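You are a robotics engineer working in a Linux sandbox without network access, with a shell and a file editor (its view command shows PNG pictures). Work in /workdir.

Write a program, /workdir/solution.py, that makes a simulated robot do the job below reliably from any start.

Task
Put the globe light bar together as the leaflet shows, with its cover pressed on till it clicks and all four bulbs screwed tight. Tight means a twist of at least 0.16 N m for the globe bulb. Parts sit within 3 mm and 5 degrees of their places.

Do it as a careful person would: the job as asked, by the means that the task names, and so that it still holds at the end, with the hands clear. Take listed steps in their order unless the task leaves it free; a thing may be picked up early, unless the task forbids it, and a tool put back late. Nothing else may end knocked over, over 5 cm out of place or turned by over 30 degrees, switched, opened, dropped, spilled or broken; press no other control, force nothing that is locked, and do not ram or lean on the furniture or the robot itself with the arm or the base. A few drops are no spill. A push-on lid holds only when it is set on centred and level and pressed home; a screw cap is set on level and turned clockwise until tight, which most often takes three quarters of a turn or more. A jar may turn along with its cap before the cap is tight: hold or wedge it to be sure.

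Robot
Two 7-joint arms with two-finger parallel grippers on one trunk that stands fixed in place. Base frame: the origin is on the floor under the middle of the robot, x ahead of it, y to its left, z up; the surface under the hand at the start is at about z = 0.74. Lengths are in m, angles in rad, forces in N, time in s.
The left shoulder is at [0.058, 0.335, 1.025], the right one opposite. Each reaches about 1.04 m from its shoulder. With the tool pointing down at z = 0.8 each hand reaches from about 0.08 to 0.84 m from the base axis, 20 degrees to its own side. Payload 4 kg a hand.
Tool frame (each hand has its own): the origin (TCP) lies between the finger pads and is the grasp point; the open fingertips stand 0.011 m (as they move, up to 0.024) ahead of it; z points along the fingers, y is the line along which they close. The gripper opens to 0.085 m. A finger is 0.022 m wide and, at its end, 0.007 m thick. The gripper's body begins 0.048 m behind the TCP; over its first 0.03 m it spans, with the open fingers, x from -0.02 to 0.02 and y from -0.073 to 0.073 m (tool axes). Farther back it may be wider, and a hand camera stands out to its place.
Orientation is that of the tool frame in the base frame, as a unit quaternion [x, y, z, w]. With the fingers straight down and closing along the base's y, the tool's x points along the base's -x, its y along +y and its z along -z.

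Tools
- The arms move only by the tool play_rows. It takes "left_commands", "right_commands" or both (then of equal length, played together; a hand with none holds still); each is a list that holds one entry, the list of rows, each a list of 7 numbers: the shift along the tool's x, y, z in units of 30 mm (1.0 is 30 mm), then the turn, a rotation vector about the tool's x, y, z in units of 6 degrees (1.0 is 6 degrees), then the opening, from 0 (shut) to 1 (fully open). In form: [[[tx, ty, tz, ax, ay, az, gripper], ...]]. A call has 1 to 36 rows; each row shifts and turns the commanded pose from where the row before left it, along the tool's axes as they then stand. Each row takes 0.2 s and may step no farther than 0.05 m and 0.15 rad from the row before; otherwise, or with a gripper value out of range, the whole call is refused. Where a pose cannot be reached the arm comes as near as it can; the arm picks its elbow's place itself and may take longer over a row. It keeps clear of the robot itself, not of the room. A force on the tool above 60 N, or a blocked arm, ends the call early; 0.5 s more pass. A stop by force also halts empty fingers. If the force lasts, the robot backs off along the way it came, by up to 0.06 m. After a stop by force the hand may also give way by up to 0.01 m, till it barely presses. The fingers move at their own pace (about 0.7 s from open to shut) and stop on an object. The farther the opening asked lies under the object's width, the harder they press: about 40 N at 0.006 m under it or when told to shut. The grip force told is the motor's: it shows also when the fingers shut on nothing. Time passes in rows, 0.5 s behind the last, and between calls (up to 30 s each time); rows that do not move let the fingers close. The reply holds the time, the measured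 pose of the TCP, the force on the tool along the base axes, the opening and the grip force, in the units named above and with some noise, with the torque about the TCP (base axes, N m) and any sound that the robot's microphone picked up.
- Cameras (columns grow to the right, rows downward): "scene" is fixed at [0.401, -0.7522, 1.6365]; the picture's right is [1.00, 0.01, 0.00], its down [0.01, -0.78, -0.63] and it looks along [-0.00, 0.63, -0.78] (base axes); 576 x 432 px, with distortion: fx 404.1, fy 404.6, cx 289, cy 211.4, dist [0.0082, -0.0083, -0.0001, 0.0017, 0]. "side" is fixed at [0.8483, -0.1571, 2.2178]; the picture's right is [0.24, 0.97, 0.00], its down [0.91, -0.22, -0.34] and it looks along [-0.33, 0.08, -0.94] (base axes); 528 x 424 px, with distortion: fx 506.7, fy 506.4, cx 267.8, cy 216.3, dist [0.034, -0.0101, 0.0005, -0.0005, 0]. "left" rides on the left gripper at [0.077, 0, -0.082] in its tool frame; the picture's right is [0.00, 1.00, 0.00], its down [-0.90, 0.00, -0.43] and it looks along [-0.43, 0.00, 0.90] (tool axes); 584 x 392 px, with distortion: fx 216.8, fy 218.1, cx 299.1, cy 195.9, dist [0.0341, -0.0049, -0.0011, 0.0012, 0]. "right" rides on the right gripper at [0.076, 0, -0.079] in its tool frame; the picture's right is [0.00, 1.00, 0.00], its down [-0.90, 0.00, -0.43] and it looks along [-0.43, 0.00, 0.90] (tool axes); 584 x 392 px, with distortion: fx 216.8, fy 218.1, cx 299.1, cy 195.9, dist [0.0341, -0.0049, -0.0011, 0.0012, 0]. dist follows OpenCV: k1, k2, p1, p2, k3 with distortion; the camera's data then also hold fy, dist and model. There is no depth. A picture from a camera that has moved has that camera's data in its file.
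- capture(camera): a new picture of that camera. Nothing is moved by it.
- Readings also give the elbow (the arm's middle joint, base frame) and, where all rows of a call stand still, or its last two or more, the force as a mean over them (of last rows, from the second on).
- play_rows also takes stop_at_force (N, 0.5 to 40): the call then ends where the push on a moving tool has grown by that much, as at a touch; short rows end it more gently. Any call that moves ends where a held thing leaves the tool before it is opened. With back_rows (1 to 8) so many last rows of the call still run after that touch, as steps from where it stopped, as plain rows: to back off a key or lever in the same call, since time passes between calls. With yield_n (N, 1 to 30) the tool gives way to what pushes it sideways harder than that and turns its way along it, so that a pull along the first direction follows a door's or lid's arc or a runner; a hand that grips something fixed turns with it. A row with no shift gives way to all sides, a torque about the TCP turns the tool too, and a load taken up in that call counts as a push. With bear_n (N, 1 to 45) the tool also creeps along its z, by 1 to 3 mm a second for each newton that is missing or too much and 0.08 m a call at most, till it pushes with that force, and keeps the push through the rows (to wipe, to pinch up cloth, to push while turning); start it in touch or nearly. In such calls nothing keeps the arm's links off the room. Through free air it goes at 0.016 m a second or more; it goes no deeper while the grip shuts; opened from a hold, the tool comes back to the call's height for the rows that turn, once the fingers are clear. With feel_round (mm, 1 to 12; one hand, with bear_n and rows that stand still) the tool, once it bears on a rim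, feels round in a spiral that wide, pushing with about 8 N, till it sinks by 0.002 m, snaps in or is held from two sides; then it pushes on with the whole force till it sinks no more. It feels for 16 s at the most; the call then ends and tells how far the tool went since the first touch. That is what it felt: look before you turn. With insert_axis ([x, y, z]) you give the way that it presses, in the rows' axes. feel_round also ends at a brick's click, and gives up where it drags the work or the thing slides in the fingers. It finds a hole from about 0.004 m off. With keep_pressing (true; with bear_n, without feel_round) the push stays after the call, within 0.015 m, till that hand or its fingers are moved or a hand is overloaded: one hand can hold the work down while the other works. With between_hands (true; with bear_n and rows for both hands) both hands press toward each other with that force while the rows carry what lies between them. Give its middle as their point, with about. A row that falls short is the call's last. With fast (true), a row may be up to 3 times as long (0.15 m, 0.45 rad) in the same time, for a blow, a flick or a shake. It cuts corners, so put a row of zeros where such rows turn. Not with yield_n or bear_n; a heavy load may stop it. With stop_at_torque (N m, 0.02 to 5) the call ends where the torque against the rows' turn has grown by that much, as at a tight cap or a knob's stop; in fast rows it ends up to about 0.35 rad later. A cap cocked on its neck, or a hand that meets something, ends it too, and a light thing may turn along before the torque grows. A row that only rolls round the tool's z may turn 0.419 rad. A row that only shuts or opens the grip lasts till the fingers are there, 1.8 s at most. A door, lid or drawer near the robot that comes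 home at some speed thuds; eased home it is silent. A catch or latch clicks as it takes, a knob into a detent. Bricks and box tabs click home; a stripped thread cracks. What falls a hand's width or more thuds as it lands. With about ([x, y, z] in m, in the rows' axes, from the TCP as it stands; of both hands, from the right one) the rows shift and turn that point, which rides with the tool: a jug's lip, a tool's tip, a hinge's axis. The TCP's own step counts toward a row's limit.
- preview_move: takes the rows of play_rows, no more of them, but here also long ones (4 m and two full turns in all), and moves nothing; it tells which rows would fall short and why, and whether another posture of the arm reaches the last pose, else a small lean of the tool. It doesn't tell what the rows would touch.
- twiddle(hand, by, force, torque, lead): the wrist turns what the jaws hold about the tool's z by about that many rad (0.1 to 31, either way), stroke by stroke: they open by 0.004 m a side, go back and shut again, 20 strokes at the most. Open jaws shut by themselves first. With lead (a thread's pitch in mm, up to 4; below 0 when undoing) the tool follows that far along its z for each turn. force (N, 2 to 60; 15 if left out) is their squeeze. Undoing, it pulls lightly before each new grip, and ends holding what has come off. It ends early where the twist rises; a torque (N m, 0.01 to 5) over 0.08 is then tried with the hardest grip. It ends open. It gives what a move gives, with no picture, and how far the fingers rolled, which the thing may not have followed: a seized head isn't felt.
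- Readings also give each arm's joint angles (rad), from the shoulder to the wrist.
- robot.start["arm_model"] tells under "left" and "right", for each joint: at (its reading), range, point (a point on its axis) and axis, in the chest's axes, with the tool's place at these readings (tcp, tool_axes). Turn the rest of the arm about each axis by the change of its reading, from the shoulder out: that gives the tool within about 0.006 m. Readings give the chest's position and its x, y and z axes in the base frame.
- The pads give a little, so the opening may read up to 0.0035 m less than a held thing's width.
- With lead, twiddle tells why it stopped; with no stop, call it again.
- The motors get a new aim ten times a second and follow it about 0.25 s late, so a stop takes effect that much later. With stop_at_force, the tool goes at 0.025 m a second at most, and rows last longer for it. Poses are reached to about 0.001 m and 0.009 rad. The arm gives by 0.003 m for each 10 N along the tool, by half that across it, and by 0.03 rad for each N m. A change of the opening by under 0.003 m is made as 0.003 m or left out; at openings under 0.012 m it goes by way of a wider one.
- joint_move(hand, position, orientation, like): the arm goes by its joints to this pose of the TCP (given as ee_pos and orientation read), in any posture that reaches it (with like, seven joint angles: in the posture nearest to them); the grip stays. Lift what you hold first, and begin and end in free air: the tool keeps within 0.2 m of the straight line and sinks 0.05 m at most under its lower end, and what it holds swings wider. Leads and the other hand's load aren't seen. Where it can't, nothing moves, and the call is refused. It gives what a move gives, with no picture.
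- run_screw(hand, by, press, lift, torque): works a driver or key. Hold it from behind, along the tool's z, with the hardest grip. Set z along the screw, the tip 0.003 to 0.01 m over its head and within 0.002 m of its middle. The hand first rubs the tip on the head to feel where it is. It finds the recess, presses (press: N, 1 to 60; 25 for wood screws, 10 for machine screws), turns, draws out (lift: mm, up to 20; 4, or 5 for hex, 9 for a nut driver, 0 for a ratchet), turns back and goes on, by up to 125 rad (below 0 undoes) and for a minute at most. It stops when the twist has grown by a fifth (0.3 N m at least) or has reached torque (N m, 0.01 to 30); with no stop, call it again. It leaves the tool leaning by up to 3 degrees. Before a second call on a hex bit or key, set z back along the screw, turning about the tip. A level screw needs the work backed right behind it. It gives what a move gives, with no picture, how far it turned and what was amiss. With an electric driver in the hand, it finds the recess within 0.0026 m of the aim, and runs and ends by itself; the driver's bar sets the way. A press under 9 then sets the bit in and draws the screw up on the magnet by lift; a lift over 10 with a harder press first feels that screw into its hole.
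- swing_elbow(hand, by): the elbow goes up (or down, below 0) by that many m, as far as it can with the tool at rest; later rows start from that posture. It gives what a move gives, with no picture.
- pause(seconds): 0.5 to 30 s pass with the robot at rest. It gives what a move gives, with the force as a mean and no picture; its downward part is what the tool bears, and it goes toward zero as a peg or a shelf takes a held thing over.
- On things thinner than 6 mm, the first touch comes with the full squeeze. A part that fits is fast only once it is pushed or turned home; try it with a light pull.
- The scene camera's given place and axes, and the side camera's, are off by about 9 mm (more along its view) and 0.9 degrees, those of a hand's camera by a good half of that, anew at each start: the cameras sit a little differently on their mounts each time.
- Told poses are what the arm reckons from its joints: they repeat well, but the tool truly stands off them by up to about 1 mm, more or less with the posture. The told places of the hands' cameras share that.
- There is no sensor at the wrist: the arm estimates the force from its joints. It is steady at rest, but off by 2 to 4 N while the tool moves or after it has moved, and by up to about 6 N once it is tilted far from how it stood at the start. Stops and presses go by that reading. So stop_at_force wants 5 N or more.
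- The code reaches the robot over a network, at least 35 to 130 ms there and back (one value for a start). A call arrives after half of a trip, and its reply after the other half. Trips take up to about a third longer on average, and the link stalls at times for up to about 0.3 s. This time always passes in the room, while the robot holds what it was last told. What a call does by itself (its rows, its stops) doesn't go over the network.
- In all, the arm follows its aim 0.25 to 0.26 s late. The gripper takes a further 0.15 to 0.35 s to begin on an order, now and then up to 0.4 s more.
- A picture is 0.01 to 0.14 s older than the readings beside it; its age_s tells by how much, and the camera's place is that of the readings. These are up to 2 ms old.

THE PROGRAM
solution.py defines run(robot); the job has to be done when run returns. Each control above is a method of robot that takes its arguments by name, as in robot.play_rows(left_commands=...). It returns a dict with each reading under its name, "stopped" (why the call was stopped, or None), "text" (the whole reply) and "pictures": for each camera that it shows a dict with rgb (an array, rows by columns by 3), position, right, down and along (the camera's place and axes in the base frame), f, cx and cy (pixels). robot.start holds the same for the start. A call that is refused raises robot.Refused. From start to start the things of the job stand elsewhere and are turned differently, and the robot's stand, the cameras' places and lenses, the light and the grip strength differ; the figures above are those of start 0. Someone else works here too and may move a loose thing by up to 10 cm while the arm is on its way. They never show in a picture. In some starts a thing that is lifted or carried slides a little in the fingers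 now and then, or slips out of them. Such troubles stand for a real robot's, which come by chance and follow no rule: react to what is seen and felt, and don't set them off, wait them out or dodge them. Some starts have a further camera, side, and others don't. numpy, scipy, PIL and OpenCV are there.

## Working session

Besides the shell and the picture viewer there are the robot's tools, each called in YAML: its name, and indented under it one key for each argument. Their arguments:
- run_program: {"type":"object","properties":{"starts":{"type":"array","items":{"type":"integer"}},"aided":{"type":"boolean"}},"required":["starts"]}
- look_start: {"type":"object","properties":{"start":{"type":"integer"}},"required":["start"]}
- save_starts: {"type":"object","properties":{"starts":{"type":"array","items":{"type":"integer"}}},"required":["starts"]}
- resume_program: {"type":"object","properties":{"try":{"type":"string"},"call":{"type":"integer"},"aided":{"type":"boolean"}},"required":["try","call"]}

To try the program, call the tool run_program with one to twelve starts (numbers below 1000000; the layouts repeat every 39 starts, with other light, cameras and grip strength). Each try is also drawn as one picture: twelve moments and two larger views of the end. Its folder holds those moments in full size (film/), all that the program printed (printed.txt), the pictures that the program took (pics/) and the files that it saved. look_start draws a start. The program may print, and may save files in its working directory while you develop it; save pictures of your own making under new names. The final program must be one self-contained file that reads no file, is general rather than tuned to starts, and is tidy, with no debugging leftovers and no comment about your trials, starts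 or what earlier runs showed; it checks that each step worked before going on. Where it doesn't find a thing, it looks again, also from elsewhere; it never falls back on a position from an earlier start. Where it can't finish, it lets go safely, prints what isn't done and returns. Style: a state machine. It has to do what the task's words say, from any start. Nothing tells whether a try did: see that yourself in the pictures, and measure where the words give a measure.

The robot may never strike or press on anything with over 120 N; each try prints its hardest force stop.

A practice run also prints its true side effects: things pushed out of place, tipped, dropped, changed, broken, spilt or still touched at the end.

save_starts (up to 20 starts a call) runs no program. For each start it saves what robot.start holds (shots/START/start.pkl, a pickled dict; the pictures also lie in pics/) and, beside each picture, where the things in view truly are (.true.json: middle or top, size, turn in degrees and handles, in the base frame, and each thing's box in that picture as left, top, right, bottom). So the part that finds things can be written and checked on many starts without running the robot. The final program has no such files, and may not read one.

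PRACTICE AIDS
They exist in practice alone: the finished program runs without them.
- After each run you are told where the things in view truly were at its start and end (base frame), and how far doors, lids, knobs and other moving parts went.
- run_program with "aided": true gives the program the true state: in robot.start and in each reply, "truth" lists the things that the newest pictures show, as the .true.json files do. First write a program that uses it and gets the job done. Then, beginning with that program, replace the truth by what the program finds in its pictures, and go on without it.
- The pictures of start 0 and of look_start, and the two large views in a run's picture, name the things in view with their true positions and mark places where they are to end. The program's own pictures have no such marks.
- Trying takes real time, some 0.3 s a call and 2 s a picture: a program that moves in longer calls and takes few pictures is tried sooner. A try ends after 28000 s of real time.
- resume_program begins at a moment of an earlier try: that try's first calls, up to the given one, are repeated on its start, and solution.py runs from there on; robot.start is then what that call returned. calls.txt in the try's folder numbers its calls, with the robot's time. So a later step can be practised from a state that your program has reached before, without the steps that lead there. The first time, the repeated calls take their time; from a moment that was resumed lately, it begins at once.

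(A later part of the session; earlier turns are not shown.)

```bash
cd /workdir && wc -l src/*.py && cat src/00_head.py src/10_view.py src/20_fit.py
```

```text
  270 src/00_head.py
   95 src/10_view.py
  279 src/20_fit.py
  205 src/30_find.py
  133 src/40_table.py
  162 src/50_arm.py
  230 src/60_plan.py
  522 src/70_job.py
 1896 total
"""Assemble the globe light bar: lampholders, cover, sleeves, bulbs.

The hand cameras are calibrated on the bar's own channel. Every part is found
by fitting an edge model to the pictures, looked at again before it is gripped,
measured in the fingers, and set into its place under a force stop.
Poses are 4 x 4 matrices in the base frame; lengths are in m, angles in rad.
"""
import functools
import itertools
from dataclasses import dataclass

import cv2
import numpy as np
from scipy.optimize import least_squares
from scipy.spatial.transform import Rotation

# ---------------------------------------------------------------- dimensions

TABLE = 0.74
BAR_TOP = 0.020
COVER_HEIGHT = 0.021
HOLDER_HEIGHT = 0.044
FOOT_HEIGHT = 0.016
SLEEVE_HEIGHT = 0.026
GLOBE = 0.025            # radius
BULB_TIP = 0.052         # from the middle of the globe
THREAD_DEPTH = 0.008
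THREAD_PITCH = 0.0028
SLOTS = (-0.1425, -0.0475, 0.0475, 0.1425)      # along the bar's x
RACKS = ((-0.325, 0.080), (0.325, 0.080))       # the bar's y points to the back
EXTENT = {"holder": 0.05, "sleeve": 0.035, "bulb": 0.055, "cover": 0.19,
          "bar": 0.22, "rack": 0.09, "leaflet": 0.39}
FULL_GAP = 0.085


@dataclass(frozen=True)
class Kind:
    count: int
    width: float        # between the pads
    grip: float         # height above its origin at which the pads' middle holds it
    behind: float       # how far the TCP stays behind that point
    seat: float         # height of its origin above the table, once it is in place
    entry: float        # how far above that it can first touch
    turns: int          # in how many turns about its axis it fits
    play: float         # by about how much it may miss its place and still go in
    middle: float       # height of its middle above its origin
    rest: float = 0.0   # height of that middle above the table when it lies on its side
    slope: float = 0.0  # and the angle by which its axis then rises


KINDS = {               # in the leaflet's order
    "holder": Kind(count=4, width=0.027, grip=0.034, behind=0.011, seat=0.004, entry=0.016,
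                   turns=4, play=0.0008, middle=0.022, rest=0.0154, slope=-0.089),
    "cover": Kind(count=1, width=0.056, grip=0.016, behind=0.010, seat=0.002, entry=0.027,
                  turns=2, play=0.0008, middle=0.013),
    "sleeve": Kind(count=4, width=0.036, grip=0.019, behind=0.013, seat=0.023, entry=0.025,
                   turns=24, play=0.0015, middle=0.013, rest=0.018),
    "bulb": Kind(count=4, width=0.050, grip=0.0, behind=0.007, seat=0.0885, entry=0.012,
                 turns=24, play=0.0022, middle=0.0, rest=GLOBE, slope=0.366)}

X_AXIS, Y_AXIS, UP = np.eye(3)


# ------------------------------------------------------------------ geometry

def unit(v):
    return v / (np.linalg.norm(v, axis=-1, keepdims=True) + 1e-12)


def wrap(angle, period=2 * np.pi):
    return (angle + period / 2) % period - period / 2


def turn(vector):
    return Rotation.from_rotvec(vector).as_matrix()


def turn_between(a, b):
    """The smallest rotation that takes the direction a to b."""
    axis = np.cross(a, b)
    return turn(unit(axis) * np.arctan2(np.linalg.norm(axis), a @ b))


def angle_of(rotation):
    return np.arccos(np.clip((np.trace(rotation[:3, :3]) - 1) / 2, -1, 1))


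def pose(point=(0, 0, 0), rotation=None):
    matrix = np.eye(4)
    matrix[:3, 3] = point
    if rotation is not None:
        matrix[:3, :3] = rotation
    return matrix


def flat_pose(x, y, z, yaw):
    return pose((x, y, z), turn(UP * yaw))


def twist(values):
    """The pose for a shift and a rotation vector, given as six numbers."""
    return pose(values[:3], turn(values[3:6]))


def yaw_of(frame):
    return np.arctan2(frame[1, 0], frame[0, 0])


def tilt_of(frame):
    return np.arccos(np.clip(frame[2, 2], -1, 1))


def inverse(frame):
    return pose(-frame[:3, 3] @ frame[:3, :3], frame[:3, :3].T)


def shifted(frame, offset):
    return pose(frame[:3, 3] + offset, frame[:3, :3])


def raised(frame, height):
    return shifted(frame, UP * height)


def apply(frame, points):
    return np.asarray(points) @ frame[:3, :3].T + frame[:3, 3]


def local(frame, points):
    return (np.asarray(points) - frame[:3, 3]) @ frame[:3, :3]


def apart(a, b):
    return np.linalg.norm(a[:3, 3] - b[:3, 3])


def box_distance(points, low, high):
    q = np.maximum(np.array(low) - points, points - np.array(high))
    return np.linalg.norm(np.maximum(q, 0), axis=-1) + np.minimum(q.max(-1), 0)


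def rod_distance(points, radius, low, high):
    radial = np.hypot(points[..., 0], points[..., 1]) - radius
    axial = np.maximum(low - points[..., 2], points[..., 2] - high)
    outside = np.hypot(np.maximum(radial, 0), np.maximum(axial, 0))
    return outside + np.minimum(np.maximum(radial, axial), 0)


def solid_distance(kind, p):
    """Signed distance from points, in a thing's own frame, to its body."""
    if kind == "holder":
        return np.minimum(box_distance(p, (-0.016, -0.016, 0), (0.016, 0.016, FOOT_HEIGHT)),
                          rod_distance(p, 0.0135, 0, HOLDER_HEIGHT))
    if kind == "sleeve":
        return rod_distance(p, 0.018, 0, SLEEVE_HEIGHT)
    if kind == "bulb":
        neck = 0.0085 + 0.45 * np.clip(p[..., 2] + 0.033, 0, 0.014)
        return np.minimum.reduce([np.linalg.norm(p, axis=-1) - GLOBE,
                                  rod_distance(p, neck, -0.033, -0.019),
                                  rod_distance(p, 0.007, -BULB_TIP, 0)])
    if kind == "cover":
        return box_distance(p, (-0.186, -0.028, 0), (0.186, 0.028, COVER_HEIGHT))
    if kind == "bar":
        p = np.concatenate([np.abs(p[..., :2]), p[..., 2:]], -1)
        pockets = box_distance(np.abs(p - (0.095, 0, 0)), (0.0308, -1, 0.004), (0.0642, 0.0167, 1))
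        return np.minimum.reduce([
            np.maximum(box_distance(p, (-1, -1, 0), (0.19, 0.0236, BAR_TOP)), -pockets),
            box_distance(p, (0.187, -1, 0), (0.192, 0.028, 0.029)),
            box_distance(p, (-1, -1, 0), (0.215, 0.013, 0.006))])
    if kind == "rack":
        return np.minimum(box_distance(p, (-0.07, -0.02, 0), (0.07, 0.02, 0.023)),
                          box_distance(p, (-0.084, -0.029, 0), (0.084, 0.029, 0.004)))
    before_sheet = p[..., 2] * 0.47 - p[..., 1] * 0.883
    return np.maximum(box_distance(p, (-0.21, 0, 0), (0.21, 0.193, 0.265)), before_sheet)


@dataclass(eq=False)
class Thing:
    """Its origin is under its middle; for a bulb in its globe, for the leaflet at its front."""
    kind: str
    frame: np.ndarray
    seen_from: float = np.inf       # distance of the best look at it
    slot: int = None                # where it is mounted
    tight: bool = False
    failures: float = 0.0

    @property
    def point(self):
        return self.frame[:3, 3]

    @property
    def middle(self):
        return apply(self.frame, UP * KINDS[self.kind].middle)

    @property
    def toppled(self):
        return self.kind in ("holder", "sleeve") and tilt_of(self.frame) > 0.6

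    def distance(self, points):
        return solid_distance(self.kind, local(self.frame, points))


def lying_frame(kind, spot, azimuth):
    """The frame of a part that lies on its side at a spot, its top toward that azimuth."""
    rotation = turn(UP * azimuth) @ turn(Y_AXIS * (np.pi / 2 - KINDS[kind].slope))
    return pose((*spot[:2], TABLE + KINDS[kind].rest), rotation) @ pose(-UP * KINDS[kind].middle)


def clearance(points, things):
    """For each point, the distance to the nearest of the things."""
    nearest = np.full(np.shape(points)[:-1], 1.0)
    for thing in things:
        near = np.linalg.norm(points - thing.point, axis=-1) < EXTENT[thing.kind] + 0.04
        nearest[near] = np.minimum(nearest[near], thing.distance(points[near]))
    return nearest


def tip_ahead(gap):
    """How far the fingertips stand ahead of the TCP at this opening."""
    return 0.011 + np.sqrt(0.05715 ** 2 - (gap / 2 - 0.0056) ** 2) - 0.04365


def hand_boxes(gap):
    """The hand as boxes (low corner, high corner) in the tool frame, fingers first."""
    half, tip = gap / 2, tip_ahead(gap)
    boxes = []
    for width, inner, outer, back, front in (
            (0.011, half, half + 0.007, tip - 0.016, tip),
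            (0.011, half, half + 0.012, tip - 0.038, tip - 0.016),
            (0.0195, half - 0.002, half + 0.027, tip - 0.062, tip - 0.038),
            (0.0195, 0.0, 0.052 + half / 2, -0.1, min(tip - 0.058, -0.044))):
        boxes.append(((-width, inner, back), (width, outer, front)))
        boxes.append(((-width, -outer, back), (width, -inner, front)))
    return boxes + [((-0.038, -0.038, -0.15), (0.038, 0.038, -0.075)),
                    ((0.035, -0.02, -0.128), (0.102, 0.02, -0.07)),
                    ((-0.062, -0.025, -0.13), (-0.035, 0.025, -0.08)),
                    ((0.035, -0.048, -0.18), (0.08, 0.048, -0.138)),
                    ((-0.046, -0.046, -0.37), (0.046, 0.046, -0.14))]


def corners(low, high):
    return np.array(list(itertools.product(*zip(low, high))))


def skin(low, high, spacing):
    """Points all over the faces of a box."""
    ticks = [np.linspace(a, b, int(np.ceil((b - a) / spacing)) + 1) for a, b in zip(low, high)]
    points = np.array(list(itertools.product(*ticks)))
    return points[((points == low) | (points == high)).any(1)]


@functools.lru_cache(maxsize=None)
def hand_skin(gap):
    """Points on the hand, and the room that each wants beyond what the fingertips need."""
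    spacings = (0.008,) * 2 + (0.012,) * 2 + (0.02,) * 2 + (0.03,) * 2 + (0.04,) * 5
    parts = [skin(*box, spacing) for box, spacing in zip(hand_boxes(gap), spacings)]
    margins = [np.full(len(part), 0.25 * (spacing - 0.008)) for part, spacing in zip(parts, spacings)]
    return np.vstack(parts), np.concatenate(margins)


@functools.lru_cache(maxsize=None)
def part_skin(kind):
    """Points on a part, in its own frame."""
    half = (0.186, 0.028) if kind == "cover" else (0.028, 0.028)
    points = np.mgrid[-half[0]:half[0]:2j * half[0] / 0.004 + 1j,
                      -half[1]:half[1]:15j, -0.052:0.046:0.004].reshape(3, -1).T
    points = points[np.abs(solid_distance(kind, points) + 0.001) < 0.002]
    return points[::max(1, len(points) // 300) | 1]


# ------------------------------------------------------------------ pictures

MAT_COLOUR = np.array([62.0, 86.0, 62.0])


def ramp(values, low, high):
    return np.clip((values - low) / (high - low), 0, 1)


def blur(image, sigma):
    return cv2.GaussianBlur(image, (0, 0), sigma)


def read(image, pixels, interpolation=cv2.INTER_LINEAR):
    """The image's values at an array of (column, row) places; zero outside it."""
    count = np.size(pixels) // 2
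    places = np.zeros((count // 512 + 1, 512, 2), np.float32)
    places.reshape(-1, 2)[:count] = np.reshape(pixels, (-1, 2))
    values = cv2.remap(image, places, None, interpolation).reshape(-1, *image.shape[2:])
    return values[:count].reshape(np.shape(pixels)[:-1] + image.shape[2:])


def colour_gains(image):
    """The factors that give the mat, the greenest wide area, its own colour."""
    pixels = blur(image, 1.5)[::4, ::4].reshape(-1, 3)
    pixels = pixels[(pixels.min(1) > 14) & (pixels.max(1) < 245)]
    if len(pixels) < 100:
        return np.ones(3, np.float32)
    green = np.log(pixels + 4) @ [-0.5, 1, -0.5]
    mat = np.median(pixels[green > np.percentile(green, 93) - 0.12], 0)
    return (MAT_COLOUR / mat).astype(np.float32)


class View:
    """One picture with its camera, and maps of what its colours stand for."""

    def __init__(self, picture, mount=None, tool=None, gap=FULL_GAP):
        axes = np.column_stack([picture["right"], picture["down"], picture["along"]])
        self.told = pose(picture["position"], Rotation.from_matrix(axes).as_matrix())
        self.tool, self.gap = tool, gap
        self.lens = np.array([[picture["f"], 0, picture["cx"]],
                              [0, picture.get("fy", picture["f"]), picture["cy"]], [0, 0, 1]])
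        self.dist = np.array(picture.get("dist", np.zeros(5)), float)
        raw = picture["rgb"].astype(np.float32)
        gains = colour_gains(raw)
        self.image = raw * gains
        red, green, blue = np.log(blur(self.image, 0.7) + 10).transpose(2, 0, 1)
        self.mat = ramp(np.minimum(green - red, green - blue), 0.08, 0.18)
        self.warm = ramp((red + green) / 2 - blue, 0.22, 0.45) * (1 - self.mat)
        self.layers = np.dstack([self.image, 100 * ramp((red + green) / 2 - blue, 0.1, 0.9)])
        self.pale = self.image.min(2) / min(170, 245 * gains.min())
        self.white = ramp(self.pale, 0.4, 0.8) * (1 - self.warm) * (1 - self.mat)
        self.remount(np.eye(4) if mount is None else mount)

    def remount(self, mount):
        """Set how far the camera truly sits from its told place, and mask the own hand."""
        self.frame = self.told @ mount
        self.eye = self.frame[:3, 3]
        self.clear = np.zeros(self.mat.shape, np.float32)
        self.clear[3:-3, 3:-3] = 1
        if self.tool is not None:
            for low, high in hand_boxes(self.gap)[:9]:
                outline = self.project(apply(self.tool, corners(low, high)))
                hull = cv2.convexHull(np.round(outline).astype(np.int32))
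                cv2.fillConvexPoly(self.clear, hull, 0)
            self.clear = cv2.erode(self.clear, np.ones((3, 3), np.uint8))

    def project(self, points, frame=None):
        q = local(self.frame if frame is None else frame, points)
        depth = np.maximum(q[..., 2], 1e-3)
        x, y = np.clip(q[..., 0] / depth, -9, 9), np.clip(q[..., 1] / depth, -9, 9)
        k1, k2, p1, p2, k3 = self.dist
        r2 = np.minimum(x * x + y * y, 4.0)
        radial = 1 + r2 * (k1 + r2 * (k2 + r2 * k3))
        u = x * radial + 2 * p1 * x * y + p2 * (r2 + 2 * x * x)
        v = y * radial + 2 * p2 * x * y + p1 * (r2 + 2 * y * y)
        return np.stack([u, v], -1) * np.diag(self.lens)[:2] + self.lens[:2, 2]

    def value(self, image, points):
        return read(image, self.project(points))

    def shows(self, points, things=()):
        """Which points are in the picture, and hidden neither by the hand nor by these things."""
        shown = self.value(self.clear, points) > 0.99
        steps = 0.0015 * 1.45 ** np.arange(15)
        rays = points[shown][:, None] + steps[:, None] * unit(self.eye - points[shown])[:, None]
        rays[np.linalg.norm(self.eye - points[shown], axis=-1)[:, None] < steps] = self.eye
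        shown[shown] = clearance(rays, things).min(-1, initial=1) > -0.0004
        return shown

    def scale(self, point):
        """Metres per pixel at a point."""
        return np.linalg.norm(point - self.eye) / self.lens[0, 0]


# --------------------------------------------------------------- edge models
# An edge sample is a row of point, tangent, outward direction and tone. The tone weighs
# red, green, blue and a golden hue so that the inside reads higher; ANY takes either side.

ANY = (0.0, 0.0, 0.0, 0.0)
PALE = (0.7, -0.4, 0.7, 0.0)
BRASS = (0.9, 0.3, -0.6, 0.0)
NOT_BLUE = (0.0, 0.0, -1.0, 0.0)
YELLOW = (0.5, 0.5, -1.0, 0.0)
COPPER = (1.0, -0.3, -0.7, 0.0)
GOLDEN = (0.0, 0.0, 0.0, 1.0)
NO_EDGES = np.zeros((0, 13))


def samples(points, tangent, outward, tone):
    return np.hstack([np.broadcast_to(part, (len(points), np.shape(part)[-1]))
                      for part in (points, tangent, outward, tone)])


def spokes(count, normal=UP):
    """Unit vectors all round a normal."""
    angles = (np.arange(count) + 0.5) * 2 * np.pi / count
    flat = np.column_stack([np.cos(angles), np.sin(angles), np.zeros(count)])
    return flat @ turn_between(UP, normal + 1e-6).T


def circle(middle, radius, tone, count=32, normal=UP):
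    out = spokes(count, normal)
    return samples(np.add(middle, radius * out), np.cross(normal, out), out, tone)


def line(start, end, outward, tone, count):
    start, end = np.array(start, float), np.array(end, float)
    shares = (np.arange(count)[:, None] + 0.9) / (count + 0.8)
    return samples(start + shares * (end - start), unit(end - start), outward, tone)


def oblong(middle, half_x, half_y, tone, count_x, count_y):
    x, y = X_AXIS * half_x, Y_AXIS * half_y
    return np.vstack([part for s in (-1, 1) for part in (
        line(middle + s * y - x, middle + s * y + x, s * Y_AXIS, tone, count_x),
        line(middle + s * x - y, middle + s * x + y, s * X_AXIS, tone, count_y))])


def flanks(eye, low, high, tone, count):
    """The two outline edges of a cone from (radius, z) low to (radius, z) high."""
    (r0, z0), (r1, z1) = low, high
    radius_at_eye = r0 + (r1 - r0) * (eye[2] - z0) / (z1 - z0)
    opening = radius_at_eye / np.hypot(eye[0], eye[1])
    if abs(opening) > 0.97:
        return NO_EDGES
    angles = np.arctan2(eye[1], eye[0]) + np.arccos(opening) * np.array([-1, 1])
    outs = np.column_stack([np.cos(angles), np.sin(angles), np.zeros(2)])
    return np.vstack([line(out * r0 + UP * z0, out * r1 + UP * z1, out, tone, count)
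                      for out in outs])


def rim(eye, radius, z, way, tone):
    """Where a cylinder's end, facing up or down by way, stands against the background."""
    edges = circle(UP * z, radius, tone)
    wall_seen = np.sum((eye - edges[:, :3]) * edges[:, 6:9], 1) > 0
    edges[:, 6:9] += way * UP
    return edges[wall_seen != ((eye[2] - z) * way > 0)]


def box_outline(eye, middle, half, tone, count):
    """The edges of a box at which a seen face meets an unseen one."""
    edges = [NO_EDGES]
    for i, j, a, b in ((i, (i + 1) % 3, a, b) for i in range(3) for a in (-1, 1) for b in (-1, 1)):
        first, second, along = a * np.eye(3)[i], b * np.eye(3)[j], np.eye(3)[3 - i - j] * half
        point = middle + (first + second) * half
        if ((eye - point) @ first) * ((eye - point) @ second) < 0:
            edges.append(line(point - along, point + along, first + second, tone, count))
    return np.vstack(edges)


def holder_outline(eye):
    parts = [flanks(eye, (0.0135, 0.02), (0.0135, 0.043), PALE, 5),
             box_outline(eye, UP * 0.008, np.array([0.0157, 0.0157, 0.0077]), PALE, 8)]
    if unit(eye - UP * HOLDER_HEIGHT)[2] > 0.3:
        return parts + [outline("socket", eye)]
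    return parts + [rim(eye, 0.0135, HOLDER_HEIGHT, 1, PALE)]


def sleeve_outline(eye):
    """Both its ends are alike. From a steep angle its face shows, and the far end of its bore."""
    way, near, far = (1, SLEEVE_HEIGHT, 0.0) if eye[2] > SLEEVE_HEIGHT / 2 else (-1, 0.0, SLEEVE_HEIGHT)
    parts = [flanks(eye, (0.0177, 0.001), (0.0177, 0.025), GOLDEN, 6),
             rim(eye, 0.0177, near, way, GOLDEN), rim(eye, 0.0173, far, -way, GOLDEN)]
    if way * unit(eye - UP * near)[2] > 0.6:
        face, bore = circle(UP * near, 0.0178, BRASS), circle(UP * far, 0.0146, np.negative(GOLDEN))
        through = bore[:, :3] + (eye - bore[:, :3]) * (near - far) / (eye[2] - far)
        parts += [face[face[:, 6:9] @ eye > 0.018], bore[np.hypot(through[:, 0], through[:, 1]) < 0.013],
                  circle(UP * (near - way * 0.0006), 0.0142, np.negative(BRASS))]
    return parts


def outline(kind, eye):
    """The edges that a thing shows to an eye, all in the thing's own frame."""
    if kind == "holder":
        parts = holder_outline(eye)
    elif kind == "socket":
        parts = [circle(UP * (HOLDER_HEIGHT - 0.0012), 0.0088, NOT_BLUE),
                 circle(UP * HOLDER_HEIGHT, 0.0135, PALE)]
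    elif kind == "sleeve":
        parts = sleeve_outline(eye)
    elif kind == "globe":
        share = GLOBE ** 2 / (eye @ eye)
        parts = [circle(eye * share, GLOBE * np.sqrt(1 - share), PALE, 48, unit(eye))]
    elif kind == "bulb":
        globe, collar = outline("globe", eye), circle(UP * -0.033, 0.0083, PALE, 20)
        collar[:, 6:9] = -UP
        parts = [globe[globe[:, 2] > -0.02], collar[collar[:, :2] @ unit(eye)[:2] > 0.002],
                 flanks(eye, (0.0085, -0.033), (0.0128, -0.023), PALE, 5),
                 flanks(eye, (0.0068, -0.047), (0.0068, -0.034), ANY, 7)]
    elif kind == "cover":
        parts = [circle((u, 0, COVER_HEIGHT), 0.01455, ANY) for u in SLOTS]
        parts.append(oblong(UP * COVER_HEIGHT, 0.186, 0.0278, ANY, 50, 8))
    elif kind == "bar":
        parts = [oblong(np.array([u, 0, BAR_TOP]), 0.01675, 0.01675, ANY, 6, 6) for u in SLOTS]
        parts += [oblong(np.array([u, v, 0.005]), 0.012, 0.00285, COPPER, 4, 1)
                  for u in SLOTS for v in (-0.008, 0.008)]
        parts += [oblong(UP * BAR_TOP, 0.026, 0.008, YELLOW, 8, 4),
                  oblong(UP * BAR_TOP, 0.185, 0.0236, ANY, 36, 0)]
    elif kind == "rack":
        parts = [circle((u, 0, 0.0226), 0.0089, np.negative(BRASS)) for u in (-0.042, 0.042)]
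    else:
        left, right, rise = X_AXIS * -0.21, X_AXIS * 0.21, np.array([0, 0.14, 0.262])
        parts = [line(left, right, -rise, PALE, 40), line(left, left + rise, -X_AXIS, PALE, 20),
                 line(right, right + rise, X_AXIS, PALE, 20)]
    return np.vstack(parts)


class Trace:
    """A thing's edges in one view, with how strong an edge the picture has across each."""
    STEP = 0.25

    def __init__(self, kind, frame, view, others, reach):
        edges = outline(kind, local(frame, view.eye))
        solids = [Thing(kind, frame), *others] if kind in EXTENT and kind != "sleeve" else others
        edges = edges[view.shows(apply(frame, edges[:, :3]), solids)]
        self.view, self.points, tone = view, edges[:, :3], edges[:, 9:]
        if kind in KINDS and Thing(kind, frame).distance(view.tool[:3, 3]) < 0.015:
            tone = 0 * tone     # in the hand's shadow a part may be darker than what is behind it
        self.pixels, ahead, out = (
            view.project(apply(frame, self.points + 1e-4 * way))
            for way in (0, edges[:, 3:6], edges[:, 6:9]))
        tangent = unit(ahead - self.pixels)
        self.normals = tangent[:, ::-1] * [1, -1]
        self.normals *= np.sign(np.sum(self.normals * (out - self.pixels), 1))[:, None]
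        ticks = np.arange(-reach - 0.75, reach + 0.76, self.STEP)
        across = self.pixels[:, None] + ticks[:, None] * self.normals[:, None]
        colours = sum(read(view.layers, across + k * tangent[:, None], cv2.INTER_CUBIC)
                      for k in (-1, 0, 1)) / 3
        fall = colours[:, :-6] - colours[:, 6:]
        strength = np.where(tone.any(1)[:, None], np.sum(fall * tone[:, None], 2),
                            np.linalg.norm(fall[..., :3], axis=2) / 1.7)
        self.strength = np.maximum(strength, 0) * read(view.clear, across[:, 3:-3])
        self.ticks = ticks[3:-3]

    def offsets(self, frame, camera=None):
        """How far outward, in pixels, the edges lie if the thing has this frame instead."""
        pixels = self.view.project(apply(frame, self.points), camera)
        return np.sum((pixels - self.pixels) * self.normals, 1)

    def support(self, offsets):
        """The picture's support, from 0 to 1, for each edge at its offset."""
        index = np.round((offsets - self.ticks[0]) / self.STEP).astype(int)
        inside = (index >= 0) & (index < len(self.ticks))
        strength = self.strength[np.arange(len(self.points)), np.where(inside, index, 0)]
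        return inside * strength / (strength + 15)

    def nearest(self, offsets, width):
        """The offset of the edge that lies next to each, and a weight for it."""
        middle = self.strength[:, 1:-1]
        before, after = self.strength[:, :-2], self.strength[:, 2:]
        peak = (middle >= before) & (middle > after)
        places = self.ticks[1:-1] + self.STEP * peak * (before - after) / (
            2 * np.minimum(before + after - 2 * middle, -1e-6))
        weights = peak * middle ** 2 / (middle ** 2 + 12 ** 2) / (
            1 + ((places - offsets[:, None]) / width) ** 2) ** 2
        rows, best = np.arange(len(offsets)), (weights * np.sqrt(middle)).argmax(1)
        return places[rows, best], weights[rows, best]


def settle(traces, offsets_for, spread, values, widths):
    """Least squares on the nearest edges; spread says how far each value may be off."""
    free = np.flatnonzero(spread)
    for width in widths:
        offsets = offsets_for(values)
        slopes = np.column_stack([
            (np.concatenate(offsets_for(values + 1e-5 * np.eye(len(values))[k]))
             - np.concatenate(offsets)) / 1e-5 * spread[k] for k in free])
        found = [trace.nearest(offset, width) for trace, offset in zip(traces, offsets)]
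        wanted, weights = (np.concatenate(part) for part in zip(*found))
        weighed = slopes.T * weights / (0.8 + width) ** 2
        values = values.copy()
        values[free] += spread[free] * np.linalg.solve(
            weighed @ slopes + np.eye(len(free)),
            weighed @ (wanted - np.concatenate(offsets)) - values[free] / spread[free])
    return values


@dataclass
class Fit:
    frame: np.ndarray
    quality: float      # the share of its edges that the pictures confirm
    count: int          # how many edge samples were in sight

    @property
    def evidence(self):
        return (self.quality - 0.35) * self.count


def fit(kind, frame, views, spread, others=(), pivot=None):
    """Move a thing's model onto the pictures' edges.

    The spread gives, for a shift and a turn in the pivot's axes, how far it may be off.
    """
    spread = np.array(spread, float)
    pivot = pose(frame[:3, 3]) if pivot is None else pivot
    held = inverse(pivot) @ frame

    def frame_for(values):
        return pivot @ twist(values) @ held

    def offsets_for(values):
        return [trace.offsets(frame_for(values)) for trace in traces]

    values, random = np.zeros(6), np.random.default_rng(0)
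    far = 2.5 * (spread[:3].max() + spread[3:].max() * min(EXTENT.get(kind, 0.02), 0.2))
    for search in (True, False):
        reaches = [np.clip(far / view.scale(frame[:3, 3]), 4, 40) if search else 4 for view in views]
        traces = [Trace(kind, frame_for(values), view, others, reach)
                  for view, reach in zip(views, reaches)]
        traces = [trace for trace in traces if len(trace.points)]
        count = sum(len(trace.points) for trace in traces)
        if count < 10:
            return Fit(frame, 0.0, count)
        if search:
            slopes = [np.array(s) / 1e-5 for s in zip(*map(offsets_for, 1e-5 * np.eye(6)))]
            best = np.zeros((1, 6))
            for size, number in ((1.2, 1500), (0.35, 600), (0.12, 400)):
                tried = np.vstack([best, np.resize(best, (number, 6))
                                   + random.normal(size=(number, 6)) * spread * size])
                score = sum(trace.support(tried @ slope).sum(1)
                            for trace, slope in zip(traces, slopes)) / count
                score -= 0.004 * np.sum((tried / (spread + 1e-9)) ** 2, 1)
                best = tried[np.argsort(-score)[:12]]
            values = best[0]
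        values = settle(traces, offsets_for, spread, values, (1.5, 1.0, 0.7))
    quality = sum(trace.nearest(offset, 1.5)[1].sum()
                  for trace, offset in zip(traces, offsets_for(values))) / count
    return Fit(frame_for(values), quality, count)


def calibrate(views, bar):
    """The camera's true mount and the bar's frame, from views of the bar from several sides."""
    traces = []
    for view in views:
        first = find_bar([view], bar[:3, 3], 0.04, yaw_of(bar) + np.arange(-0.06, 0.07, 0.02))[0]
        alone = fit("bar", first, [view], (0.002, 0.002, 0.005, 0.01, 0.01, 0.01))
        if alone.quality > 0.35 and alone.count > 100:
            trace = Trace("bar", alone.frame, view, (), 3)
            traces.append((trace, trace.nearest(np.zeros(len(trace.points)), 1.0)))
    if len(traces) < 3:
        return None

    def misses(values):
        return np.concatenate([
            np.sqrt(weights) * (trace.offsets(bar @ twist(values[:6]),
                                              trace.view.told @ twist(values[6:])) - wanted)
            for trace, (wanted, weights) in traces] + [3 * values / spread])

    spread = np.array([0.03, 0.03, 0.0004, 0.001, 0.001, 0.1] + [0.01] * 3 + [0.02] * 3)
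    values = least_squares(misses, np.zeros(12), x_scale=spread, loss="soft_l1").x
    return twist(values[6:]), bar @ twist(values[:6])
```

```bash
cd /workdir && cat src/30_find.py src/40_table.py
```

```text
# ------------------------------------------------------------ finding things

def grid(middle, half, step, height):
    ticks = np.arange(-half, half + step / 2, step)
    x, y = np.meshgrid(middle[0] + ticks, middle[1] + ticks, indexing="ij")
    return np.stack([x, y, np.full_like(x, TABLE + height)], -1)


def match(views, template, reach, points, yaws):
    """The best frame and score for a flat template, given as (map, region, weight) terms."""
    step = points[1, 0, 0] - points[0, 0, 0]
    border = int(reach / step)
    wide = grid(points.mean((0, 1)), (len(points) // 2 + border) * step, step, points[0, 0, 2] - TABLE)
    pixels = [view.project(wide) for view in views]
    sights = [read(view.clear, where) for view, where in zip(views, pixels)]
    x, y = grid((0, 0), border * step, step, 0).transpose(2, 0, 1)[:2]
    layers = {name: sum((2 * read(getattr(view, name), where) - 1) * sight
                        for view, where, sight in zip(views, pixels, sights)) / (sum(sights) + 0.2)
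              for name, _, _ in template(x, y)}
    best = (-np.inf, None)
    for yaw in yaws:
        kernels = {name: 0 for name in layers}
        for name, region, weight in template(x * np.cos(yaw) + y * np.sin(yaw),
                                             y * np.cos(yaw) - x * np.sin(yaw)):
            kernels[name] = kernels[name] + region * weight / region.sum()
        score = sum(cv2.matchTemplate(layers[name], kernel.astype(np.float32), cv2.TM_CCORR)
                    for name, kernel in kernels.items())
        i, j = np.unravel_index(score.argmax(), score.shape)
        if score[i, j] > best[0]:
            best = (score[i, j], flat_pose(*wide[i + border, j + border, :2], TABLE, yaw))
    return best[1], best[0]


def within(values, middle, half):
    return np.abs(np.abs(values) - middle) < half


def bar_template(u, v):
    racks = within(u, RACKS[1][0], 0.065) & within(v - RACKS[1][1], 0, 0.017)
    label = within(u, 0, 0.024) & within(v, 0, 0.008)
    return (("mat", within(u, 0, 0.185) & within(v, 0, 0.021), -0.25),
            ("mat", within(u, 0, 0.185) & within(v, 0.036, 0.009), 0.2),
            ("mat", racks, -0.15), ("warm", racks, 0.1), ("warm", label, 0.15),
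            ("warm", within(np.abs(u) - 0.095, 0.0475, 0.012) & within(v, 0, 0.011), 0.1),
            ("warm", within(u, 0.095, 0.025) & within(v, 0, 0.02), -0.15))


def cover_template(u, v):
    from_hole = np.hypot(np.abs(np.abs(u) - 0.095) - 0.0475, v)
    plate = within(u, 0, 0.184) & within(v, 0, 0.026) & (from_hole > 0.016)
    round_it = within(u, 0, 0.202) & within(v, 0, 0.044)
    return (("mat", plate, -0.35), ("pale", plate & (from_hole < 0.025), 0.25),
            ("pale", from_hole < 0.012, -0.25), ("warm", plate, -0.1),
            ("mat", round_it & (np.abs(v) > 0.032), 0.25),
            ("mat", round_it & (np.abs(u) > 0.19), 0.1))


def leaflet_template(u, v):
    return (("white", within(u, 0, 0.2) & within(v - 0.05, 0, 0.042), 0.4),
            ("mat", within(u, 0, 0.2) & within(v - 0.015, 0, 0.012), -0.15),
            ("mat", within(u, 0, 0.2) & within(v + 0.015, 0, 0.012), 0.25),
            ("mat", within(u, 0.24, 0.02) & within(v - 0.01, 0, 0.02), 0.2))


def find_bar(views, middle, half, yaws):
    step = 0.002 if half < 0.1 else 0.005
    return match(views, bar_template, 0.41, grid(middle, half, step, BAR_TOP), yaws)


def find_cover(views, middle, half):
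    points = grid(middle, half, 0.003, COVER_HEIGHT)
    return match(views, cover_template, 0.21, points, np.arange(0, np.pi, 0.03))


def find_leaflet(views, bar):
    points = grid(apply(bar, (0, 0.17, 0)), 0.3, 0.006, 0)
    return match(views, leaflet_template, 0.27, points, yaw_of(bar) + np.arange(-0.7, 0.71, 0.04))


def lowest(values, share):
    """The mean of that share of each row which is lowest."""
    return np.sort(values, 1)[:, :max(1, int(share * values.shape[1]))].mean(1)


def upright_scores(kind, view, points):
    """How much the picture looks like a standing holder or sleeve with its top at each point."""
    def around(image, radius, drop=0.0, count=12):
        return view.value(image, points[:, None] + radius * spokes(count) - UP * drop)

    if kind == "holder":
        ring, mouth = lowest(around(view.pale, 0.0112), 0.6), around(view.pale, 0.0035, count=6).mean(1)
        body = 1 - around(view.mat, 0.011, 0.032, 8).mean(1)
        alone = 1 - lowest(around(view.white, 0.031, 0.03), 0.6)
        porcelain = 1 - lowest(around(view.warm, 0.012, 0.02), 0.5)
        return ramp((ring - mouth) / (ring + 0.3), 0, 0.5) * body * alone * porcelain
    gold = np.maximum(view.image[..., 0] - view.image[..., 2], 0) / 40
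    ring, hole = lowest(around(gold, 0.016, count=16), 0.7), around(gold, 0.009).mean(1)
    outside = lowest(around(gold, 0.026), 0.6)
    dark = 1 - around(view.white, 0.008).mean(1)
    return (ring - 0.6 * hole - outside) / (ring + 0.4) * dark * 1.5


def lying_scores(kind, view, points):
    """How much the picture looks like a part on its side with its middle at each point."""
    toward = unit(view.eye - points)
    side = unit(np.cross(toward, (0.01, 1, 0)))
    flat = spokes(16)
    disc = flat[:, :1] * side[:, None] + flat[:, 1:2] * np.cross(toward, side)[:, None]

    def around(image, radius):
        return view.value(image, points[:, None] + radius * disc)

    if kind == "bulb":
        inner, outer = around(view.pale, 0.021), around(view.pale, 0.029)
        edge = np.clip((inner - outer) / (inner + 0.2) * 2, 0, 1).mean(1)
        return lowest(around(view.white, 0.009), 0.3) * np.sqrt(edge * np.minimum(lowest(inner, 0.25) * 2, 1))
    cue = view.warm if kind == "sleeve" else view.white
    inside = np.mean([around(cue, radius).mean(1) for radius in (0.006, 0.012, 0.016, 0.02)], 0)
    return inside - 1.5 * lowest(around(cue, 0.034), 0.7)


def spot_parts(kind, lying, view, middle, half):
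    """Likely places for the middles of standing or lying parts of a kind, best first."""
    size = KINDS[kind]
    height = size.rest if lying else 2 * size.middle
    points = grid(middle, half, 0.002, height).reshape(-1, 3)
    cue = view.warm if kind == "sleeve" else view.white
    ring = {"holder": 0.011, "sleeve": 0.016, "bulb": 0.015}[kind] * spokes(4)
    points = points[view.value(view.clear, points[:, None])[:, 0] > 0.99]
    points = points[view.value(cue, points[:, None] + ring).mean(1) > 0.3]
    scores, found = (lying_scores if lying else upright_scores)(kind, view, points), []
    while len(found) < 30 and scores.max(initial=0) > 0.4:
        best = points[scores.argmax()]
        found.append(best if lying else best - UP * size.middle)
        scores[np.linalg.norm(points - best, axis=1) < 0.025] = 0
    return found


def bulb_frame(middle, toward_base):
    return pose(middle, turn_between(UP, -toward_base + 1e-6))


def bulb_directions(view, middle, others):
    """Likely directions from a bulb's globe to its base, which rests on the table or on a thing."""
    azimuths, droops = np.meshgrid(np.arange(0, 2 * np.pi, 0.05), np.arange(KINDS["bulb"].slope, -0.7, -0.04))
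    ways = np.stack([np.cos(azimuths) * np.cos(droops), np.sin(azimuths) * np.cos(droops),
                     -np.sin(droops)], -1)
    along = np.array([0.024, 0.027, 0.030, 0.036, 0.040, 0.044, 0.047])[:, None]
    radius = np.interp(along, (0.023, 0.033, 0.034), (0.0128, 0.0085, 0.0068))
    axis = middle + along * ways[..., None, :]
    free = (clearance(axis, others) > radius[:, 0] - 0.0015).all(-1)
    resting = free & (free.cumsum(0) == 1)
    ways, axis = ways[resting], axis[resting]
    side = unit(np.cross(ways, view.eye - middle))[:, None]

    def edge(points, across):
        step = view.value(view.image, points + 0.0012 * across) - view.value(view.image, points - 0.0012 * across)
        strength = np.linalg.norm(step, axis=-1) * view.value(view.clear, points)
        return (strength / (strength + 40)).mean(-1)

    collar = (middle + 0.033 * ways + 0.008 * np.cross(side[:, 0], ways))[:, None]
    score = (edge(axis + radius * side, side) + edge(axis - radius * side, side)
             + 0.5 * edge(collar + np.array([[-0.003], [0], [0.003]]) * side, ways[:, None])
             + np.minimum(view.value(view.pale, axis[:, 1:3]), 0.6).mean(-1)
             - view.value(view.mat, axis).mean(-1))
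    found = []
    while len(found) < 3 and score.max(initial=-9) > -9:
        found.append(ways[score.argmax()])
        score[ways @ found[-1] > 0.96] = -9
    return found or [UP]


def measure_bulb(middle, view, others, known=None):
    """Fit a lying bulb. The direction known for its base is kept unless the picture speaks against it."""
    globe = fit("globe", pose(middle), [view], (0.002, 0.002, 0, 0, 0, 0), others).frame[:3, 3]
    kept = [] if known is None else [-known.frame[:3, 2]]
    fits = []
    for bonus, ways in ((8, kept), (0, bulb_directions(view, globe, others))):
        for way in ways:
            propped = -way[2] < np.sin(KINDS["bulb"].slope) - 0.01
            found = fit("bulb", bulb_frame(globe, way), [view], (0.0005, 0.0005, 0, 0, 0.04 * propped, 0.05),
                        others, flat_pose(*globe, np.arctan2(way[1], way[0])))
            fits.append((found.evidence + bonus, found))
    return max(fits, key=lambda item: item[0])[1]


def measure(kind, lying, middle, view, others, known=None):
    """Fit a part that stands or lies with its middle near a point; known is what was seen there before."""
    if kind == "bulb":
        return measure_bulb(middle, view, others, known)
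    if not lying:
        yaws = np.arange(4 if kind == "holder" else 1) * np.pi / 8
        frames = [flat_pose(*middle[:2], TABLE, yaw) for yaw in yaws]
    elif known is not None and known.toppled:
        frames = [shifted(known.frame, middle - known.middle)]
    else:
        toward_robot = np.arctan2(-middle[1], -middle[0])
        swings = np.arange(-7.5, 8) if kind == "holder" else np.arange(-3.5, 4)
        frames = [lying_frame(kind, middle, toward_robot + swing * np.pi / 8) for swing in swings]
    shift, spin = (0.0035, 0.15) if lying else (0.002, 0.15 * (kind == "holder"))
    spread = (shift, shift, 0, 0, 0, spin)
    return max((fit(kind, frame, [view], spread, others, pose(middle)) for frame in frames),
               key=lambda found: found.evidence)


# ----------------------------------------------------------------- the table

class Table:
    """What is known to be on the table, and where the room round it is free."""
    CELL, HALF = 0.01, 0.9

    def __init__(self, bar, leaflet):
        self.bar, self.leaflet = Thing("bar", bar), Thing("leaflet", leaflet)
        self.parts = []
        self.slack = 0.0        # by how much the hand's margin may shrink where nothing else will do
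        self.axes = bar
        self.cells = grid((0, 0), self.HALF, self.CELL, -TABLE)
        self.bare = np.zeros(self.cells.shape[:2], bool)

    def fixtures(self):
        racks = [Thing("rack", self.bar.frame @ pose((*rack, 0))) for rack in RACKS]
        return [self.bar, self.leaflet, *racks]

    def things(self, *but):
        return [thing for thing in self.fixtures() + self.parts if thing not in but]

    def loose(self, kind=None):
        return [part for part in self.parts if part.slot is None and kind in (None, part.kind)]

    def mounted(self, kind):
        return [part for part in self.parts if part.slot is not None and part.kind == kind]

    def open_slots(self, kind):
        taken = [part.slot for part in self.mounted(kind)]
        return [slot for slot in range(KINDS[kind].count) if slot not in taken]

    def seat(self, kind, slot):
        return self.bar.frame @ pose((0 if kind == "cover" else SLOTS[slot], 0, KINDS[kind].seat))

    def map_mat(self, view):
        """Note where the mat is bare. Its rim counts as a wall, the rest at the back as clutter."""
        self.bare |= view.value(view.mat * view.clear, apply(self.axes, self.cells)) > 0.9
        wide = cv2.morphologyEx(self.bare.astype(np.uint8), cv2.MORPH_OPEN, np.ones((3, 3)))
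        count, labels, stats, _ = cv2.connectedComponentsWithStats(wide)
        if count > 1:
            mat = self.cells[labels == 1 + stats[1:, cv2.CC_STAT_AREA].argmax()]
            self.low, self.high = np.percentile(mat[:, :2], (0.3, 99.7), axis=0)
        known = clearance(apply(self.axes, self.cells + UP * 0.002), self.things()) < 0.03
        clutter = ~self.bare & ~known & (self.cells[..., 1] > 0.2)
        clutter = cv2.morphologyEx(clutter.astype(np.uint8), cv2.MORPH_OPEN, np.ones((4, 4)))
        self.to_clutter = self.CELL * (cv2.distanceTransform(1 - clutter, cv2.DIST_L2, 5) - 0.5)

    def on_mat(self, points, margin=0.0):
        flat = local(self.axes, points)[..., :2]
        return ((flat > self.low + margin) & (flat < self.high - margin)).all(-1)

    def room(self, points, things):
        """For each point, the distance to the table top, the walls, the clutter and these things."""
        u, v, z = np.moveaxis(local(self.axes, points), -1, 0)
        i, j = (np.clip(np.round((w + self.HALF) / self.CELL), 0, len(self.cells) - 1).astype(int)
                for w in (u, v))
        back = self.high[1] - np.where(z > 0.4, 0.18, 0.02)
        return np.minimum.reduce([z, u - self.low[0], self.high[0] - u, back - v,
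                                  np.maximum(self.to_clutter[i, j], z - 0.14),
                                  clearance(points, things)])

    def hand_room(self, tools, gap, things):
        points, margins = hand_skin(round(gap, 3))
        return (self.room(np.stack([apply(tool, points) for tool in tools]), things) - margins).min()

    def scan(self, view, toppled=()):
        """Bring the loose holders, sleeves and bulbs in line with a hand camera's picture.

        The kinds given as toppled are also sought lying on their sides.
        """
        self.map_mat(view)
        small = [part for part in self.loose() if part.kind != "cover"]
        height = view.eye[2] - TABLE
        ahead = view.eye + view.frame[:3, 2] * height
        postures = [("bulb", True), ("holder", False), ("sleeve", False)] + [(kind, True) for kind in toppled]
        found = [self.examine(kind, lying, middle, view, small) for kind, lying in postures
                 for middle in spot_parts(kind, lying, view, ahead, min(0.4, 1.4 * height))]
        found = [item for item in found if item]
        for part in small:
            if np.linalg.norm(part.middle - view.eye) < 0.3 and not any(
                    new.kind == part.kind and apart(new.frame, part.frame) < 0.004 for _, new in found):
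                found += filter(None, [self.examine(part.kind, part.toppled, part.middle, view, small)])
        fresh = []
        for _, part in sorted(found, key=lambda item: -item[0]):
            if all(np.linalg.norm(part.middle - other.middle) > 0.028 for other in fresh):
                fresh.append(part)
        confirmed = [self.merge(part, small) for part in fresh]
        for part in small:
            middle = part.middle + 0.006 * spokes(6)
            if (part not in confirmed and np.linalg.norm(part.middle - view.eye) < 0.45
                    and view.shows(middle, self.things(part)).all()
                    and view.value(view.mat, middle).mean() > 0.8):
                self.parts.remove(part)
        return confirmed

    def examine(self, kind, lying, middle, view, known):
        """The quality and the part, if a picture bears out a part there, clear of the clutter at the back."""
        fixed, distance = self.things(*known), np.linalg.norm(middle - view.eye)
        foot = np.array([[*middle[:2], TABLE + 0.002]])
        if (distance > 0.5 or not self.on_mat(middle, -0.02) or local(self.axes, middle)[1] > self.high[1] - 0.12
                or clearance(foot, fixed)[0] < 0.008 or not view.shows(middle[None], fixed)[0]):
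            return None
        there = [part for part in known if np.linalg.norm(part.middle - middle) < 0.03]
        same = next((part for part in there if part.kind == kind), None)
        found = measure(kind, lying, middle, view, self.things(*there), same)
        if found.quality < 0.5 or found.count < 30:
            return None
        return found.quality, Thing(kind, found.frame, distance)

    def merge(self, part, known):
        """Enter a part that was just seen; a closer look counts for more than an earlier one."""
        for old in known:
            distance = np.linalg.norm(old.middle - part.middle)
            if distance < 0.025:
                if part.seen_from < 1.2 * old.seen_from or (distance > 0.008 and old.kind == part.kind):
                    old.kind, old.frame, old.seen_from = part.kind, part.frame, part.seen_from
                return old
        self.parts.append(part)
        return part

    def find_cover(self, views, near, half):
        """Enter the cover, if these pictures show it within that distance of a point."""
        self.parts = [part for part in self.parts if part not in self.loose("cover")]
        frame, score = find_cover(views, near, half)
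        found = fit("cover", frame, views, (0.003, 0.003, 0, 0, 0, 0.012), self.things())
        if score < 0.55 or found.quality < 0.45 or self.bar.distance(found.frame[:3, 3]) < 0.01:
            return None
        cover = Thing("cover", found.frame)
        self.parts = [part for part in self.parts
                      if part.slot is not None or cover.distance(part.middle) > 0.005] + [cover]
        return cover
```

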